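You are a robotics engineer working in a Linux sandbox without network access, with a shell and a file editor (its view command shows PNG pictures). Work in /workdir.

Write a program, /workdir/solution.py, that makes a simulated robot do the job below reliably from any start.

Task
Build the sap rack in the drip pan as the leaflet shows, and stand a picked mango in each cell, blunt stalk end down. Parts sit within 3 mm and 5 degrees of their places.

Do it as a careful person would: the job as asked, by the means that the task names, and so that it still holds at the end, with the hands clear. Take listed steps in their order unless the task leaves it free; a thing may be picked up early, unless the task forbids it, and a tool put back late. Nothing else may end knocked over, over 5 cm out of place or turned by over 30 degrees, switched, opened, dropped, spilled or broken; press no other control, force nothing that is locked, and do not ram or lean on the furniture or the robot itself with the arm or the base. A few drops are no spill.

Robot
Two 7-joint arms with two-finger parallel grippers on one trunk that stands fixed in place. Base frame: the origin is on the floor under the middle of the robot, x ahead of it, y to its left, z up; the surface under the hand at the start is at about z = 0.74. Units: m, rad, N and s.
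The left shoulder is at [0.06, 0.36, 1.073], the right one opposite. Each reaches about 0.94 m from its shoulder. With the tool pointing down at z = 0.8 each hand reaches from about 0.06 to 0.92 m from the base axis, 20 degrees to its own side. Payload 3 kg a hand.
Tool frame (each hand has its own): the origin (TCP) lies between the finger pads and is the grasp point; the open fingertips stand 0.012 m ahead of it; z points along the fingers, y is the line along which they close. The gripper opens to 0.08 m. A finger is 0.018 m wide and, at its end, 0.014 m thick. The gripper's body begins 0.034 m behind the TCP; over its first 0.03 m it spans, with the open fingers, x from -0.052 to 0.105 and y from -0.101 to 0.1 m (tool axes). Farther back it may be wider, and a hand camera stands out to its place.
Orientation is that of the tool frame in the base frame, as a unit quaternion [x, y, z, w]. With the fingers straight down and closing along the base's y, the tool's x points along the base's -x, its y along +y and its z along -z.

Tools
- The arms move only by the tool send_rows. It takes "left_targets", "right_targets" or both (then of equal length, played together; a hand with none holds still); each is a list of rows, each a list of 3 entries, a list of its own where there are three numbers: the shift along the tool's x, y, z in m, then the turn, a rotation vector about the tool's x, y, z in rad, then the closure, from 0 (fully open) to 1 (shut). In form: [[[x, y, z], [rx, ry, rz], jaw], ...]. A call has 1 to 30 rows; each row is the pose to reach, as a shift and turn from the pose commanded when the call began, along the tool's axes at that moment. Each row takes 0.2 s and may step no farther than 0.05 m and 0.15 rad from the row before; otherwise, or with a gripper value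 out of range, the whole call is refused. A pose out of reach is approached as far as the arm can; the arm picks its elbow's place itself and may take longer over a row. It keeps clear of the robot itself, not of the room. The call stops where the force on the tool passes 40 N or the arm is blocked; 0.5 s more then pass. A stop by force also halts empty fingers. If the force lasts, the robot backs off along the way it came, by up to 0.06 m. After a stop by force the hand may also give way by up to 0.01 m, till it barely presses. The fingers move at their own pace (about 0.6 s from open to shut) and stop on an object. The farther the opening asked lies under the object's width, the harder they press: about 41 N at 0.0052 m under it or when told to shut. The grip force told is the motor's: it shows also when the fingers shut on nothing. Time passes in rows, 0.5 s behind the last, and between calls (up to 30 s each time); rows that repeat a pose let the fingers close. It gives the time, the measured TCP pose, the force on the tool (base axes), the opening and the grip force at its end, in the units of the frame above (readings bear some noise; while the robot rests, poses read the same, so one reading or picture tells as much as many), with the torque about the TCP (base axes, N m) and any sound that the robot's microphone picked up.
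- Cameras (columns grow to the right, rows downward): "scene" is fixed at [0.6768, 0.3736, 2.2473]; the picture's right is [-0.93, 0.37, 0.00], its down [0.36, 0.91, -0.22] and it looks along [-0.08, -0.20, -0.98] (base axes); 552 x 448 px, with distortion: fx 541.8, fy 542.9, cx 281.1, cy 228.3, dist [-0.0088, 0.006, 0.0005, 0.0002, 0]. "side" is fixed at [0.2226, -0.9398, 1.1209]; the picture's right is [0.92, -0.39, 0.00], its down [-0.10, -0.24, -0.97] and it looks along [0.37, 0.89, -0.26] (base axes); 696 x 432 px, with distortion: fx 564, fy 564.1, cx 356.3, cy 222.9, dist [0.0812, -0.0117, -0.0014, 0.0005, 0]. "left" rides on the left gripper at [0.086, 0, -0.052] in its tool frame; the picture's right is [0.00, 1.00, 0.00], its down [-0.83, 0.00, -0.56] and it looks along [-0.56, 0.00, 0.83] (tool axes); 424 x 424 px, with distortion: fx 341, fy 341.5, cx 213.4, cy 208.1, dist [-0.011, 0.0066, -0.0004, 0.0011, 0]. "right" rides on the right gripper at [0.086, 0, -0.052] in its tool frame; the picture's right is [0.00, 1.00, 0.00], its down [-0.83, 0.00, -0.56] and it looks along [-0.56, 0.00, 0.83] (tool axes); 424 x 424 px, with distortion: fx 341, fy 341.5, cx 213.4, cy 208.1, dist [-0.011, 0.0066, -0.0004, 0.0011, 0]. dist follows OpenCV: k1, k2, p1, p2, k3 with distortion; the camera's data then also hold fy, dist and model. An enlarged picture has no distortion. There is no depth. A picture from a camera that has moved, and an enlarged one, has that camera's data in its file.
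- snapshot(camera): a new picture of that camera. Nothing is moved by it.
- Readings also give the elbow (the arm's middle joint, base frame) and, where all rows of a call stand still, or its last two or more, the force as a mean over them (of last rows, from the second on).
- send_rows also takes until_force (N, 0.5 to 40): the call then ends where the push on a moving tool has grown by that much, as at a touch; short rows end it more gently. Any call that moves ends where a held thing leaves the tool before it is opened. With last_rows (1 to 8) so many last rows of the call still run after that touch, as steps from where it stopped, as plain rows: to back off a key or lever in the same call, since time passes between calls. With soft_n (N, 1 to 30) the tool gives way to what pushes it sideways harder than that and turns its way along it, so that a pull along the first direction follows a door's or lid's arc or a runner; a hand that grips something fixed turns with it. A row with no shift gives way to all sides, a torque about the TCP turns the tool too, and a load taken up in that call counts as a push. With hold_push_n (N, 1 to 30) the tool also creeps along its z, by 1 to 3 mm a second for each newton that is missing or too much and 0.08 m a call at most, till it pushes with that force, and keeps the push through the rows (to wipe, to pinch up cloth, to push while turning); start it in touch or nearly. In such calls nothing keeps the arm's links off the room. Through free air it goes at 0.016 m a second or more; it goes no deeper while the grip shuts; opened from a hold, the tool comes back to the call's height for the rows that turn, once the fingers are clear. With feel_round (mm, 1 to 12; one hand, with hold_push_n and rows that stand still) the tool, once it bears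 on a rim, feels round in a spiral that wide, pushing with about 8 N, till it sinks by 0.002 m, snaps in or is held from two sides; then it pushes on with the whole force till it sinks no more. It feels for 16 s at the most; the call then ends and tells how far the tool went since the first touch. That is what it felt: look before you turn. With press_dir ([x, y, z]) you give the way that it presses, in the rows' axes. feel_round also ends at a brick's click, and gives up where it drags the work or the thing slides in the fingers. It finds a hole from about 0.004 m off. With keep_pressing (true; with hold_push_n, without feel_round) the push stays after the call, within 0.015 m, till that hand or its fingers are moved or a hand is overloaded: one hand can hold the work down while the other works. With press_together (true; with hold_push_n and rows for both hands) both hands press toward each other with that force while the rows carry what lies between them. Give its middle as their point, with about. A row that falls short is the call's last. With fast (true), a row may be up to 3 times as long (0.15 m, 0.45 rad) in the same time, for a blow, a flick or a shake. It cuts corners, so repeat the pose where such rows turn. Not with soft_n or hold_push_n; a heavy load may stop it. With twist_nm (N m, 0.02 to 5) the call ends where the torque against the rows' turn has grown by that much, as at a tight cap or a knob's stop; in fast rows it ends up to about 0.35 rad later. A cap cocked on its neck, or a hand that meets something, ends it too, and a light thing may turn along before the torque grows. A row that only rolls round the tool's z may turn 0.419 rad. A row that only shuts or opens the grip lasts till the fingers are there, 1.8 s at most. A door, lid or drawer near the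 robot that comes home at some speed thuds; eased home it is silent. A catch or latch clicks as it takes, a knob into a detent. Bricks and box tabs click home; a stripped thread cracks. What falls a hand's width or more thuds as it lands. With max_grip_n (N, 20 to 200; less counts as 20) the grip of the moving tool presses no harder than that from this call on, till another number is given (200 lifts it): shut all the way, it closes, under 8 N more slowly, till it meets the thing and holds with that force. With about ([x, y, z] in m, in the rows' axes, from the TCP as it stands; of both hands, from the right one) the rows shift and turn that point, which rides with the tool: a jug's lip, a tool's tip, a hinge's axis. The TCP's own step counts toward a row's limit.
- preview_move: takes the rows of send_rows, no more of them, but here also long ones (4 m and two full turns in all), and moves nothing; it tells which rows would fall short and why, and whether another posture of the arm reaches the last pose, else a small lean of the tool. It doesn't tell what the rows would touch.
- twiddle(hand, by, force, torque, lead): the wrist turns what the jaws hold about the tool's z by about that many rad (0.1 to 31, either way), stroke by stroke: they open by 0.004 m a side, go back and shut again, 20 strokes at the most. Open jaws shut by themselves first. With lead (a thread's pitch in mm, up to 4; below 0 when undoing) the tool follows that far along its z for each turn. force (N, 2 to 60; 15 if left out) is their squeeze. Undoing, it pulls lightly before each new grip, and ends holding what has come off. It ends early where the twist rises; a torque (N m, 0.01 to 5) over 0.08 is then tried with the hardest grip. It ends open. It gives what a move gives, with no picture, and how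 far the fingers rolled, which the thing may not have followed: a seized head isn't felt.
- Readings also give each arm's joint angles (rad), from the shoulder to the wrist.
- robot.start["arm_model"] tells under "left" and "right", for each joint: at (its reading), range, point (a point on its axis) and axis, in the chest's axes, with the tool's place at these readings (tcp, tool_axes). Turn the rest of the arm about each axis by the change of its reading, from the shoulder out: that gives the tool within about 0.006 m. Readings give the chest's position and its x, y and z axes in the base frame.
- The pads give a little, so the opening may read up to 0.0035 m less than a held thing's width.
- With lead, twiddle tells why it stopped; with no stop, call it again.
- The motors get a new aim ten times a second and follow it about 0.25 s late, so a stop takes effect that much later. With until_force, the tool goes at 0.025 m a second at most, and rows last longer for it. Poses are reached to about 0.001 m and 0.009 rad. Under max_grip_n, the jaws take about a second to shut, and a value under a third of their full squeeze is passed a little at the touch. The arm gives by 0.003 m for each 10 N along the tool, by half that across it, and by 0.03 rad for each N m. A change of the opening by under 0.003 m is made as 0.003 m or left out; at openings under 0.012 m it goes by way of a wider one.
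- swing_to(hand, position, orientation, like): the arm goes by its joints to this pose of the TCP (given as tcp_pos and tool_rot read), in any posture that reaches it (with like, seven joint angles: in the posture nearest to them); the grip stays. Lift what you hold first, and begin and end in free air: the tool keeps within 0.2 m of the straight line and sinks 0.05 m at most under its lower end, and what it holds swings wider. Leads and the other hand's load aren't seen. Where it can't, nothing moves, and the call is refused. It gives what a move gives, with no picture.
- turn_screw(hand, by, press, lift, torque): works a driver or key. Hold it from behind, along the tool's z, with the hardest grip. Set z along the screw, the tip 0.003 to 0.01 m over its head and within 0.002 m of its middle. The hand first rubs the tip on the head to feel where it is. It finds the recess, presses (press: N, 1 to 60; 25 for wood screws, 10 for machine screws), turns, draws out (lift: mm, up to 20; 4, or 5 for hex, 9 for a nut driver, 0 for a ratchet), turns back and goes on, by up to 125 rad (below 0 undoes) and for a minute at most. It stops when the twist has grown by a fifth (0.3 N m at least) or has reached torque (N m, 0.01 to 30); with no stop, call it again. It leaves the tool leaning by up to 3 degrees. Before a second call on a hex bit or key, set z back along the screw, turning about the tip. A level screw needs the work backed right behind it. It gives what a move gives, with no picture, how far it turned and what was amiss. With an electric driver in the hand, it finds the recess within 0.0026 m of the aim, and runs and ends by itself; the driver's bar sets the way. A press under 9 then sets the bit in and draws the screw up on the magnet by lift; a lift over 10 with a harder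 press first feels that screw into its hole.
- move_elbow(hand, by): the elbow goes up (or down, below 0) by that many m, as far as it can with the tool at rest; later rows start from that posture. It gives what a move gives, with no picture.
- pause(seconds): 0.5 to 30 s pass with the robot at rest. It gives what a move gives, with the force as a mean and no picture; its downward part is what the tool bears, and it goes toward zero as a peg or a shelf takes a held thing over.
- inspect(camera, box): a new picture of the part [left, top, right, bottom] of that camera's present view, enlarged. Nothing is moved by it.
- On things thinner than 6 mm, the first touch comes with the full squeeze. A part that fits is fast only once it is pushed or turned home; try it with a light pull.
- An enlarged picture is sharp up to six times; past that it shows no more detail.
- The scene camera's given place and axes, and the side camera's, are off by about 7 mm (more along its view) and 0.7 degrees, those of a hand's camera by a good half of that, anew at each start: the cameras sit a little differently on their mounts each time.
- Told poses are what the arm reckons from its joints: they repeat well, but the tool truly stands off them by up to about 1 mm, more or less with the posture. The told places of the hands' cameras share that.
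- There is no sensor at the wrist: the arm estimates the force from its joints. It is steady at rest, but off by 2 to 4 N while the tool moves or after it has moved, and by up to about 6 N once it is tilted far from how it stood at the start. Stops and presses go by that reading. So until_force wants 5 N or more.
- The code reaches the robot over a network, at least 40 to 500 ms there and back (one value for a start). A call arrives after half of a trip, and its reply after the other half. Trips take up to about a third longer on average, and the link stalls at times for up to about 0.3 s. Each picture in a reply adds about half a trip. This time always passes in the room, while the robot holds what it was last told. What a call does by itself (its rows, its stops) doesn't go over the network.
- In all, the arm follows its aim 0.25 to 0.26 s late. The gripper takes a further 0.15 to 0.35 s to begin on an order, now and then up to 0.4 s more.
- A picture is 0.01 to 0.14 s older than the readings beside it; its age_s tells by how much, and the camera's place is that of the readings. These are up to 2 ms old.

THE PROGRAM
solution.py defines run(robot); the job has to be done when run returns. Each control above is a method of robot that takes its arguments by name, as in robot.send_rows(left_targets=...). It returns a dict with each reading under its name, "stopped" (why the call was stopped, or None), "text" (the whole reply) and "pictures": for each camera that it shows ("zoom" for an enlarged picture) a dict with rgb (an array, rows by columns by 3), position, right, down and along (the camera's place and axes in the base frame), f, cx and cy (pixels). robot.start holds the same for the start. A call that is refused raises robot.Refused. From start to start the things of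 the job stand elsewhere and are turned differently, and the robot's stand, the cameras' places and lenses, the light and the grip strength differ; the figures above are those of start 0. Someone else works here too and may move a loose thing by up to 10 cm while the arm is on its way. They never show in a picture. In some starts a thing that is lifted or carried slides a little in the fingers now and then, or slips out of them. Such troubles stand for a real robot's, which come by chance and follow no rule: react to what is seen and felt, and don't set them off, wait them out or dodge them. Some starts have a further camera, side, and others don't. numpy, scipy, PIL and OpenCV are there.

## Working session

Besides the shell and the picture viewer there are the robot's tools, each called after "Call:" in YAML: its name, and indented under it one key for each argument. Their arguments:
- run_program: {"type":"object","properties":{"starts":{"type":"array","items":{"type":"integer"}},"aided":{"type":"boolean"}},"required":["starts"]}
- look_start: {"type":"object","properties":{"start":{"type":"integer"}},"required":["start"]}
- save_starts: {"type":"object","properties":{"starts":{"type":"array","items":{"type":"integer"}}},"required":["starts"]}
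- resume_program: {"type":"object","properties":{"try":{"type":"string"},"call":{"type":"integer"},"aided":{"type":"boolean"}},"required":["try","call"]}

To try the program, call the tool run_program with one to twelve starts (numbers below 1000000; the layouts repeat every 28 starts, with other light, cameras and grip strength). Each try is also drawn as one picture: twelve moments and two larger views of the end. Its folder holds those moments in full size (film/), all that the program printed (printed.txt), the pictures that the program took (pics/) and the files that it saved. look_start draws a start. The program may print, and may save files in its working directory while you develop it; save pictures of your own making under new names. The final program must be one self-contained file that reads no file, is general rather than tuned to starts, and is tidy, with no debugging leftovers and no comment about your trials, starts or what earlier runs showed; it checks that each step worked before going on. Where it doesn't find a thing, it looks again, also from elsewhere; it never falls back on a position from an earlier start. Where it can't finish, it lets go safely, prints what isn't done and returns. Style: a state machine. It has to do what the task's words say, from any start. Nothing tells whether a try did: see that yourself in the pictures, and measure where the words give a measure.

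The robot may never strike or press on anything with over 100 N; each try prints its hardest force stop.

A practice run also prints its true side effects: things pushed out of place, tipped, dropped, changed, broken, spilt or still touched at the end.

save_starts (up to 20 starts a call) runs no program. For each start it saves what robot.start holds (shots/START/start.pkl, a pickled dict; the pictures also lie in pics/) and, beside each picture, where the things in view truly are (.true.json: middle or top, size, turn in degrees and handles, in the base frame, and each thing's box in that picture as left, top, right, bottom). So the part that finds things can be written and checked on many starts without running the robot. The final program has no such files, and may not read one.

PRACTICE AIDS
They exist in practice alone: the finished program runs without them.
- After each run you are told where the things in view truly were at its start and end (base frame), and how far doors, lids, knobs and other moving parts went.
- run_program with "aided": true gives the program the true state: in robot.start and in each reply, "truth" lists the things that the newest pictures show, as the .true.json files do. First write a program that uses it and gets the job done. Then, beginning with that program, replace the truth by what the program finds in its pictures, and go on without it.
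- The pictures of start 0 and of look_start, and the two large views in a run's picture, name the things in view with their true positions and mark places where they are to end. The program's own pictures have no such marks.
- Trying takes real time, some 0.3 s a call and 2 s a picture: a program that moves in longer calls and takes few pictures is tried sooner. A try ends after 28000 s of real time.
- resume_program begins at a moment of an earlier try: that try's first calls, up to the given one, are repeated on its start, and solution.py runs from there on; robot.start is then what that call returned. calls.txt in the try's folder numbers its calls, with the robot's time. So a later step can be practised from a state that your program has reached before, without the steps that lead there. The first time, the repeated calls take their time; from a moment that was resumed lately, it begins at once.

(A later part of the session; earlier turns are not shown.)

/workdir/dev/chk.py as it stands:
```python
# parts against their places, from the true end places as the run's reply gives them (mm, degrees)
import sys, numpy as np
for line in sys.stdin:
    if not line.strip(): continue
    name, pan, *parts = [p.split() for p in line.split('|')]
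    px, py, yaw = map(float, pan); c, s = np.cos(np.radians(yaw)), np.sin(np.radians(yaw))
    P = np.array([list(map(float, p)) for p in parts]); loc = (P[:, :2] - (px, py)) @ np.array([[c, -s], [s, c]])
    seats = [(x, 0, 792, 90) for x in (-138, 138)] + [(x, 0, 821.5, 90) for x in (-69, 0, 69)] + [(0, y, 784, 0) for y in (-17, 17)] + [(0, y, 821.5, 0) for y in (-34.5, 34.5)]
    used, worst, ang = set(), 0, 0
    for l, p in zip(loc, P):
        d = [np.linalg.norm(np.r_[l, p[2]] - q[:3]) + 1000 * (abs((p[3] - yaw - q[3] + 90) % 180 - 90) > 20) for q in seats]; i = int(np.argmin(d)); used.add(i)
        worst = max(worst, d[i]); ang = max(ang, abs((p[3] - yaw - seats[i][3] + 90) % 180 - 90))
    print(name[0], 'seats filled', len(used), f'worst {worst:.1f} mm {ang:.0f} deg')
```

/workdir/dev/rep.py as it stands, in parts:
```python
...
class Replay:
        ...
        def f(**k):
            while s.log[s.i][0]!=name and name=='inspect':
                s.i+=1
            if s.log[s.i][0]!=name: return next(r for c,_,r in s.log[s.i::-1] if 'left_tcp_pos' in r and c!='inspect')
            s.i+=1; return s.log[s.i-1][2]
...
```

Call:
run_program:
  starts: [292,293,294,295,296,297,298,299]

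```text
start 292: the program ran to its end; ended at 989 s after 601 calls; force stops 0; side effects: none; picture: runs/083_start292/film.png
truly, at the start (base frame, m): drip pan middle [0.593, 0.043, 0.753], turned -97.0 degrees; end plate middle [0.548, -0.332, 0.795], turned 31.0 degrees; end plate middle [0.569, -0.369, 0.795], turned 31.0 degrees; cell divider middle [0.484, -0.224, 0.766], turned 31.0 degrees; cell divider middle [0.505, -0.26, 0.766], turned 31.0 degrees; cell divider middle [0.526, -0.296, 0.766], turned 31.0 degrees; bearer rod middle [0.508, 0.451, 0.761], turned -100.0 degrees; side rail middle [0.591, 0.436, 0.766], turned -100.0 degrees; bearer rod middle [0.549, 0.444, 0.761], turned -100.0 degrees; side rail middle [0.632, 0.429, 0.766], turned -100.0 degrees; picked mango middle [0.774, -0.174, 0.763], turned -6.0 degrees; picked mango middle [0.79, -0.283, 0.763], turned 2.0 degrees; picked mango middle [0.706, -0.41, 0.763], turned -8.0 degrees; picked mango middle [0.754, -0.047, 0.763], turned -67.0 degrees; plate stand middle [0.526, -0.296, 0.75], turned -59.0 degrees; rail rest middle [0.57, 0.44, 0.751], turned -100.0 degrees
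truly, at the end (base frame, m): drip pan middle [0.593, 0.043, 0.753], turned -97.0 degrees; end plate middle [0.575, -0.093, 0.792], turned -7.0 degrees; end plate middle [0.612, 0.18, 0.792], turned 172.0 degrees; cell divider middle [0.594, 0.043, 0.822], turned 172.0 degrees; cell divider middle [0.584, -0.025, 0.822], turned -8.0 degrees; cell divider middle [0.603, 0.112, 0.822], turned 172.0 degrees; bearer rod middle [0.611, 0.04, 0.784], turned -98.0 degrees; side rail middle [0.628, 0.039, 0.822], turned -98.0 degrees; bearer rod middle [0.576, 0.044, 0.784], turned -98.0 degrees; side rail middle [0.559, 0.048, 0.822], turned -98.0 degrees; picked mango middle [0.584, -0.063, 0.841], turned 160.0 degrees; picked mango middle [0.591, 0.008, 0.84], turned -44.0 degrees; picked mango middle [0.601, 0.079, 0.84], turned -75.0 degrees; picked mango middle [0.602, 0.147, 0.841], turned -8.0 degrees
The rack is built and the mangoes stand in it.

start 293: the program ran to its end; ended at 1037 s after 605 calls; force stops 0; side effects: none; picture: runs/083_start293/film.png
truly, at the start (base frame, m): drip pan middle [0.493, 0.007, 0.753], turned 164.0 degrees; end plate middle [0.439, -0.285, 0.795], turned 24.0 degrees; end plate middle [0.457, -0.323, 0.795], turned 24.0 degrees; cell divider middle [0.388, -0.17, 0.766], turned 24.0 degrees; cell divider middle [0.405, -0.208, 0.766], turned 24.0 degrees; cell divider middle [0.422, -0.246, 0.766], turned 24.0 degrees; bearer rod middle [0.556, 0.293, 0.761], turned -94.0 degrees; side rail middle [0.641, 0.288, 0.766], turned -94.0 degrees; bearer rod middle [0.598, 0.291, 0.761], turned -94.0 degrees; side rail middle [0.683, 0.285, 0.766], turned -94.0 degrees; picked mango middle [0.611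, -0.188, 0.763], turned -13.0 degrees; picked mango middle [0.608, -0.316, 0.763], turned 4.0 degrees; picked mango middle [0.701, -0.423, 0.763], turned 26.0 degrees; picked mango middle [0.733, -0.041, 0.763], turned -94.0 degrees; plate stand middle [0.422, -0.246, 0.75], turned -66.0 degrees; rail rest middle [0.62, 0.289, 0.751], turned -94.0 degrees
truly, at the end (base frame, m): drip pan middle [0.493, 0.007, 0.753], turned 164.0 degrees; end plate middle [0.36, 0.045, 0.792], turned 74.0 degrees; end plate middle [0.626, -0.032, 0.792], turned 74.0 degrees; cell divider middle [0.493, 0.007, 0.822], turned 74.0 degrees; cell divider middle [0.559, -0.013, 0.821], turned 74.0 degrees; cell divider middle [0.426, 0.026, 0.821], turned 74.0 degrees; bearer rod middle [0.499, 0.023, 0.784], turned -16.0 degrees; side rail middle [0.484, -0.026, 0.821], turned -16.0 degrees; bearer rod middle [0.489, -0.011, 0.784], turned -16.0 degrees; side rail middle [0.503, 0.04, 0.821], turned -16.0 degrees; picked mango middle [0.391, 0.039, 0.839], turned -9.0 degrees; picked mango middle [0.454, 0.021, 0.839], turned -18.0 degrees; picked mango middle [0.52, 0.001, 0.838], turned -10.0 degrees; picked mango middle [0.598, -0.019, 0.84], turned -127.0 degrees
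The rack is built and the mangoes stand in it.

start 294: the program ran to its end; ended at 959 s after 621 calls; force stops 0; side effects: none; picture: runs/083_start294/film.png
truly, at the start (base frame, m): drip pan middle [0.405, 0.096, 0.753], turned -140.0 degrees; end plate middle [0.505, -0.257, 0.795], turned 2.0 degrees; end plate middle [0.506, -0.299, 0.795], turned 2.0 degrees; cell divider middle [0.501, -0.131, 0.766], turned 2.0 degrees; cell divider middle [0.502, -0.173, 0.766], turned 2.0 degrees; cell divider middle [0.504, -0.215, 0.766], turned 2.0 degrees; bearer rod middle [0.455, 0.462, 0.761], turned -99.0 degrees; side rail middle [0.538, 0.449, 0.766], turned -99.0 degrees; bearer rod middle [0.496, 0.456, 0.761], turned -99.0 degrees; side rail middle [0.58, 0.442, 0.766], turned -99.0 degrees; picked mango middle [0.767, -0.119, 0.763], turned 5.0 degrees; picked mango middle [0.753, -0.211, 0.763], turned 5.0 degrees; picked mango middle [0.784, -0.299, 0.763], turned -2.0 degrees; picked mango middle [0.735, 0.138, 0.763], turned -120.0 degrees; plate stand middle [0.504, -0.215, 0.75], turned -88.0 degrees; rail rest middle [0.518, 0.452, 0.751], turned -99.0 degrees
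truly, at the end (base frame, m): drip pan middle [0.405, 0.096, 0.753], turned -140.0 degrees; end plate middle [0.51, 0.187, 0.792], turned 131.0 degrees; end plate middle [0.3, 0.008, 0.792], turned 131.0 degrees; cell divider middle [0.405, 0.097, 0.822], turned 131.0 degrees; cell divider middle [0.458, 0.142, 0.822], turned 130.0 degrees; cell divider middle [0.352, 0.052, 0.822], turned 131.0 degrees; bearer rod middle [0.416, 0.084, 0.784], turned -140.0 degrees; side rail middle [0.383, 0.124, 0.822], turned -140.0 degrees; bearer rod middle [0.392, 0.11, 0.784], turned -140.0 degrees; side rail middle [0.427, 0.071, 0.821], turned -139.0 degrees; picked mango middle [0.376, 0.083, 0.838], turned -62.0 degrees; picked mango middle [0.487, 0.167, 0.838], turned -144.0 degrees; picked mango middle [0.433, 0.119, 0.838], turned -173.0 degrees; picked mango middle [0.328, 0.031, 0.838], turned -134.0 degrees
The rack is built and the mangoes stand in it.

start 295: the program ran to its end; ended at 1121 s after 596 calls; force stops 0; side effects: none; picture: runs/083_start295/film.png
truly, at the start (base frame, m): drip pan middle [0.57, 0.044, 0.753], turned 156.0 degrees; end plate middle [0.617, -0.297, 0.795], turned 25.0 degrees; end plate middle [0.635, -0.335, 0.795], turned 25.0 degrees; cell divider middle [0.564, -0.183, 0.766], turned 25.0 degrees; cell divider middle [0.582, -0.221, 0.766], turned 25.0 degrees; cell divider middle [0.6, -0.259, 0.766], turned 25.0 degrees; bearer rod middle [0.705, 0.336, 0.761], turned -75.0 degrees; side rail middle [0.787, 0.359, 0.766], turned -75.0 degrees; bearer rod middle [0.746, 0.347, 0.761], turned -75.0 degrees; side rail middle [0.827, 0.37, 0.766], turned -75.0 degrees; picked mango middle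 [0.8, -0.192, 0.763], turned -29.0 degrees; picked mango middle [0.82, -0.305, 0.763], turned 0.0 degrees; picked mango middle [0.883, -0.413, 0.763], turned 25.0 degrees; picked mango middle [0.831, 0.019, 0.763], turned -80.0 degrees; plate stand middle [0.6, -0.259, 0.75], turned -65.0 degrees; rail rest middle [0.766, 0.353, 0.751], turned -75.0 degrees
truly, at the end (base frame, m): drip pan middle [0.57, 0.044, 0.753], turned 156.0 degrees; end plate middle [0.445, 0.101, 0.792], turned 66.0 degrees; end plate middle [0.696, -0.011, 0.792], turned 66.0 degrees; cell divider middle [0.57, 0.045, 0.822], turned 66.0 degrees; cell divider middle [0.633, 0.017, 0.822], turned 66.0 degrees; cell divider middle [0.507, 0.073, 0.822], turned 66.0 degrees; bearer rod middle [0.578, 0.061, 0.784], turned -24.0 degrees; side rail middle [0.556, 0.013, 0.821], turned -24.0 degrees; bearer rod middle [0.564, 0.029, 0.784], turned -24.0 degrees; side rail middle [0.584, 0.077, 0.822], turned -24.0 degrees; picked mango middle [0.471, 0.084, 0.841], turned 23.0 degrees; picked mango middle [0.665, 0.01, 0.841], turned -58.0 degrees; picked mango middle [0.541, 0.061, 0.839], turned -8.0 degrees; picked mango middle [0.604, 0.033, 0.839], turned 22.0 degrees
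The rack is built and the mangoes stand in it.

start 296: the program ran to its end; ended at 1069 s after 577 calls; force stops 0; side effects: none; picture: runs/083_start296/film.png
truly, at the start (base frame, m): drip pan middle [0.545, 0.026, 0.753], turned -81.0 degrees; end plate middle [0.558, -0.349, 0.795], turned -7.0 degrees; end plate middle [0.553, -0.391, 0.795], turned -7.0 degrees; cell divider middle [0.574, -0.224, 0.766], turned -7.0 degrees; cell divider middle [0.569, -0.266, 0.766], turned -7.0 degrees; cell divider middle [0.563, -0.307, 0.766], turned -7.0 degrees; bearer rod middle [0.641, 0.365, 0.761], turned -97.0 degrees; side rail middle [0.725, 0.355, 0.766], turned -97.0 degrees; bearer rod middle [0.683, 0.36, 0.761], turned -97.0 degrees; side rail middle [0.767, 0.351, 0.766], turned -97.0 degrees; picked mango middle [0.731, -0.149, 0.763], turned -15.0 degrees; picked mango middle [0.724, -0.274, 0.763], turned -8.0 degrees; picked mango middle [0.806, -0.386, 0.763], turned -31.0 degrees; picked mango middle [0.727, -0.004, 0.763], turned -92.0 degrees; plate stand middle [0.563, -0.307, 0.75], turned -97.0 degrees; rail rest middle [0.704, 0.358, 0.751], turned -97.0 degrees
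truly, at the end (base frame, m): drip pan middle [0.545, 0.026, 0.753], turned -81.0 degrees; end plate middle [0.522, 0.162, 0.792], turned 9.0 degrees; end plate middle [0.567, -0.11, 0.792], turned 9.0 degrees; cell divider middle [0.533, 0.094, 0.822], turned 9.0 degrees; cell divider middle [0.544, 0.027, 0.821], turned 9.0 degrees; cell divider middle [0.556, -0.042, 0.821], turned 9.0 degrees; bearer rod middle [0.562, 0.029, 0.784], turned -81.0 degrees; side rail middle [0.578, 0.032, 0.821], turned -81.0 degrees; bearer rod middle [0.527, 0.022, 0.784], turned -81.0 degrees; side rail middle [0.51, 0.021, 0.821], turned -81.0 degrees; picked mango middle [0.563, -0.08, 0.84], turned -20.0 degrees; picked mango middle [0.538, 0.067, 0.839], turned -62.0 degrees; picked mango middle [0.552, -0.004, 0.839], turned -71.0 degrees; picked mango middle [0.529, 0.128, 0.84], turned -6.0 degrees
The rack is built and the mangoes stand in it.

start 297: the program ran to its end; ended at 1033 s after 571 calls; force stops 0; side effects: none; picture: runs/083_start297/film.png
truly, at the start (base frame, m): drip pan middle [0.539, 0.119, 0.753], turned -167.0 degrees; end plate middle [0.485, -0.179, 0.795], turned 20.0 degrees; end plate middle [0.499, -0.219, 0.795], turned 20.0 degrees; cell divider middle [0.442, -0.061, 0.766], turned 20.0 degrees; cell divider middle [0.456, -0.1, 0.766], turned 20.0 degrees; cell divider middle [0.471, -0.14, 0.766], turned 20.0 degrees; bearer rod middle [0.61, 0.48, 0.761], turned -110.0 degrees; side rail middle [0.689, 0.451, 0.766], turned -110.0 degrees; bearer rod middle [0.649, 0.466, 0.761], turned -110.0 degrees; side rail middle [0.728, 0.436, 0.766], turned -110.0 degrees; picked mango middle [0.643, -0.125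, 0.763], turned 2.0 degrees; picked mango middle [0.818, -0.127, 0.763], turned 0.0 degrees; picked mango middle [0.7, -0.276, 0.763], turned 31.0 degrees; picked mango middle [0.774, -0.005, 0.763], turned -92.0 degrees; plate stand middle [0.471, -0.14, 0.75], turned -70.0 degrees; rail rest middle [0.669, 0.458, 0.751], turned -110.0 degrees
truly, at the end (base frame, m): drip pan middle [0.539, 0.119, 0.753], turned -167.0 degrees; end plate middle [0.674, 0.149, 0.792], turned 103.0 degrees; end plate middle [0.404, 0.089, 0.792], turned 103.0 degrees; cell divider middle [0.539, 0.119, 0.822], turned 103.0 degrees; cell divider middle [0.606, 0.134, 0.822], turned 103.0 degrees; cell divider middle [0.472, 0.104, 0.822], turned 103.0 degrees; bearer rod middle [0.544, 0.102, 0.784], turned 13.0 degrees; side rail middle [0.547, 0.085, 0.822], turned -167.0 degrees; bearer rod middle [0.537, 0.136, 0.784], turned 13.0 degrees; side rail middle [0.531, 0.153, 0.821], turned 13.0 degrees; picked mango middle [0.576, 0.126, 0.838], turned -179.0 degrees; picked mango middle [0.437, 0.091, 0.841], turned 90.0 degrees; picked mango middle [0.507, 0.11, 0.838], turned 166.0 degrees; picked mango middle [0.645, 0.142, 0.838], turned -175.0 degrees
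The rack is built and the mangoes stand in it.

start 298: the program ran to its end; ended at 867 s after 567 calls; force stops 0; side effects: none; picture: runs/083_start298/film.png
truly, at the start (base frame, m): drip pan middle [0.552, 0.065, 0.753], turned -47.0 degrees; end plate middle [0.461, -0.318, 0.795], turned -17.0 degrees; end plate middle [0.449, -0.358, 0.795], turned -17.0 degrees; cell divider middle [0.498, -0.197, 0.766], turned -17.0 degrees; cell divider middle [0.485, -0.238, 0.766], turned -17.0 degrees; cell divider middle [0.473, -0.278, 0.766], turned -17.0 degrees; bearer rod middle [0.501, 0.406, 0.761], turned -76.0 degrees; side rail middle [0.583, 0.426, 0.766], turned -76.0 degrees; bearer rod middle [0.542, 0.416, 0.761], turned -76.0 degrees; side rail middle [0.624, 0.436, 0.766], turned -76.0 degrees; picked mango middle [0.705, -0.177, 0.763], turned 3.0 degrees; picked mango middle [0.661, -0.27, 0.763], turned -14.0 degrees; picked mango middle [0.828, -0.341, 0.763], turned 31.0 degrees; picked mango middle [0.764, 0.119, 0.763], turned -83.0 degrees; rail rest middle [0.562, 0.421, 0.751], turned -76.0 degrees; plate stand middle [0.473, -0.278, 0.75], turned -107.0 degrees
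truly, at the end (base frame, m): drip pan middle [0.552, 0.065, 0.753], turned -47.0 degrees; end plate middle [0.647, -0.035, 0.792], turned 44.0 degrees; end plate middle [0.456, 0.164, 0.792], turned 44.0 degrees; cell divider middle [0.599, 0.015, 0.821], turned 44.0 degrees; cell divider middle [0.504, 0.114, 0.821], turned 44.0 degrees; cell divider middle [0.551, 0.065, 0.821], turned 44.0 degrees; bearer rod middle [0.565, 0.076, 0.784], turned -46.0 degrees; side rail middle [0.527, 0.041, 0.821], turned -46.0 degrees; bearer rod middle [0.539, 0.053, 0.784], turned -46.0 degrees; side rail middle [0.577, 0.089, 0.821], turned -46.0 degrees; picked mango middle [0.575, 0.044, 0.839], turned -39.0 degrees; picked mango middle [0.477, 0.145, 0.839], turned -31.0 degrees; picked mango middle [0.627, -0.007, 0.841], turned -178.0 degrees; picked mango middle [0.529, 0.093, 0.839], turned -44.0 degrees
The rack is built and the mangoes stand in it.

start 299: the program ran to its end; ended at 948 s after 616 calls; force stops 0; side effects: none; picture: runs/083_start299/film.png
truly, at the start (base frame, m): drip pan middle [0.609, 0.08, 0.753], turned -100.0 degrees; end plate middle [0.639, -0.294, 0.795], turned -2.0 degrees; end plate middle [0.637, -0.336, 0.795], turned -2.0 degrees; cell divider middle [0.644, -0.168, 0.766], turned -2.0 degrees; cell divider middle [0.642, -0.21, 0.766], turned -2.0 degrees; cell divider middle [0.64, -0.252, 0.766], turned -2.0 degrees; bearer rod middle [0.694, 0.425, 0.761], turned -99.0 degrees; side rail middle [0.777, 0.412, 0.766], turned -99.0 degrees; bearer rod middle [0.735, 0.419, 0.761], turned -99.0 degrees; side rail middle [0.819, 0.405, 0.766], turned -99.0 degrees; picked mango middle [0.788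, -0.101, 0.763], turned -20.0 degrees; picked mango middle [0.814, -0.193, 0.763], turned 0.0 degrees; picked mango middle [0.933, -0.298, 0.763], turned 34.0 degrees; picked mango middle [0.758, 0.144, 0.763], turned -89.0 degrees; plate stand middle [0.64, -0.252, 0.75], turned -92.0 degrees
truly, at the end (base frame, m): drip pan middle [0.609, 0.08, 0.753], turned -100.0 degrees; end plate middle [0.586, -0.056, 0.792], turned -10.0 degrees; end plate middle [0.633, 0.216, 0.792], turned 170.0 degrees; cell divider middle [0.621, 0.148, 0.821], turned 170.0 degrees; cell divider middle [0.609, 0.08, 0.821], turned 170.0 degrees; cell divider middle [0.598, 0.012, 0.821], turned 171.0 degrees; bearer rod middle [0.592, 0.083, 0.784], turned -100.0 degrees; side rail middle [0.575, 0.086, 0.821], turned -100.0 degrees; bearer rod middle [0.626, 0.076, 0.784], turned -100.0 degrees; side rail middle [0.644, 0.074, 0.821], turned -100.0 degrees; picked mango middle [0.594, -0.025, 0.841], turned -11.0 degrees; picked mango middle [0.607, 0.047, 0.839], turned -94.0 degrees; picked mango middle [0.617, 0.113, 0.84], turned -38.0 degrees; picked mango middle [0.625, 0.182, 0.84], turned 156.0 degrees
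The rack is built and the mangoes stand in it.
```

```bash
cd /workdir && python3 dev/chk.py <<'E'
292|593 43 -97|575 -93 792 -7|612 180 792 172|594 43 822 172|584 -25 822 -8|603 112 822 172|611 40 784 -98|628 39 822 -98|576 44 784 -98|559 48 822 -98
293|493 7 164|360 45 792 74|626 -32 792 74|493 7 822 74|559 -13 821 74|426 26 821 74|499 23 784 -16|484 -26 821 -16|489 -11 784 -16|503 40 821 -16
294|405 96 -140|510 187 792 131|300 8 792 131|405 97 822 131|458 142 822 130|352 52 822 131|416 84 784 -140|383 124 822 -140|392 110 784 -140|427 71 821 -139
295|570 44 156|445 101 792 66|696 -11 792 66|570 45 822 66|633 17 822 66|507 73 822 66|578 61 784 -24|556 13 821 -24|564 29 784 -24|584 77 822 -24
296|545 26 -81|522 162 792 9|567 -110 792 9|533 94 822 9|544 27 821 9|556 -42 821 9|562 29 784 -81|578 32 821 -81|527 22 784 -81|510 21 821 -81
297|539 119 -167|674 149 792 103|404 89 792 103|539 119 822 103|606 134 822 103|472 104 822 103|544 102 784 13|547 85 822 -167|537 136 784 13|531 153 821 13
298|552 65 -47|647 -35 792 44|456 164 792 44|599 15 821 44|504 114 821 44|551 65 821 44|565 76 784 -46|527 41 821 -46|539 53 784 -46|577 89 821 -46
299|609 80 -100|586 -56 792 -10|633 216 792 170|621 148 821 170|609 80 821 170|598 12 821 171|592 83 784 -100|575 86 821 -100|626 76 784 -100|644 74 821 -100
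E
python3 - <<'E'
import glob,cv2,numpy as np
ims=[]
for s in range(292,300):
    fs=sorted(glob.glob(f'runs/083_start{s}/pics/*_zoom.png'),key=lambda f:int(f.split('/')[-1].split('_')[0]))
    im=cv2.resize(cv2.imread(fs[-1]),(440,440)); cv2.putText(im,str(s),(8,28),0,0.9,(0,0,255),2); ims.append(im)
cv2.imwrite('pics/end083.png',np.vstack([np.hstack(ims[:4]),np.hstack(ims[4:])]))
E
timeout 540 python3 dev/lean.py 083_start29{2,3,4,5,6,7,8,9}
md5sum solution.py runs/083_start299/solution.py; grep -n -E "open\(|pickle|truth|imwrite|imread|np\.load|np\.save" solution.py; grep -c "print(" solution.py; cat runs/08[123]_start2*/printed.txt | sort | uniq -c
```

```text
292 seats filled 9 worst 2.2 mm 1 deg
293 seats filled 9 worst 1.8 mm 0 deg
294 seats filled 9 worst 2.4 mm 1 deg
295 seats filled 9 worst 1.8 mm 0 deg
296 seats filled 9 worst 1.8 mm 0 deg
297 seats filled 9 worst 1.9 mm 0 deg
298 seats filled 9 worst 2.7 mm 1 deg
299 seats filled 9 worst 1.1 mm 1 deg
083_start292 pan 0.63 5deg(0.85) 3deg(0.77) 2deg(0.72) 6deg(0.78)
083_start293 pan 0.36 6deg(0.52) 15deg(0.39) 14deg(0.34) 11deg(0.44)
083_start294 pan 0.63 3deg(0.83) 12deg(0.87) 2deg(0.67) 8deg(0.66)
083_start295 pan 0.63 12deg(0.86) 2deg(0.76) 1deg(0.67) 6deg(0.68)
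083_start296 pan 0.66 4deg(0.79) 7deg(0.79) 9deg(0.64) 2deg(0.76)
083_start297 pan 0.66 5deg(0.71) 2deg(0.56) 3deg(0.76) 6deg(0.81)
083_start298 pan 0.62 2deg(0.94) 6deg(0.82) 8deg(0.64) 8deg(0.61)
083_start299 pan 0.62 2deg(0.86) 3deg(0.79) 0deg(0.79) 2deg(0.81)
53ce63605ef28c2bcbff46392c04809f  solution.py
53ce63605ef28c2bcbff46392c04809f  runs/083_start299/solution.py
3
     28 The rack is built and the mangoes stand in it.
      2 grasp: a thing has slipped out of the fingers
```

View /workdir/pics/end083.png

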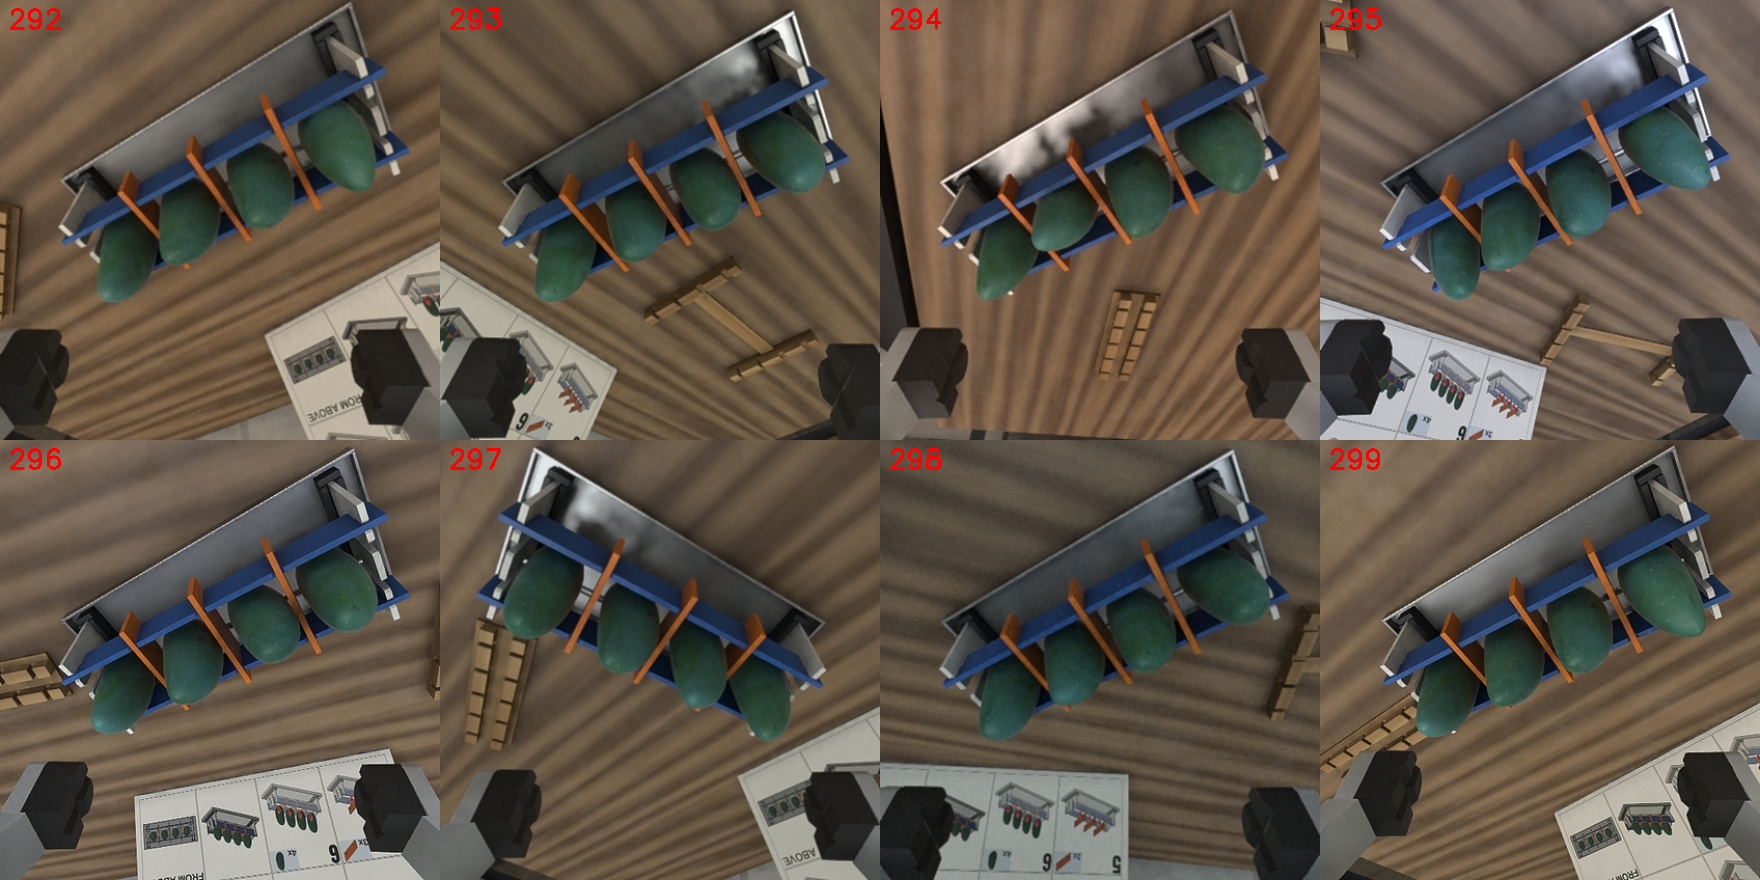

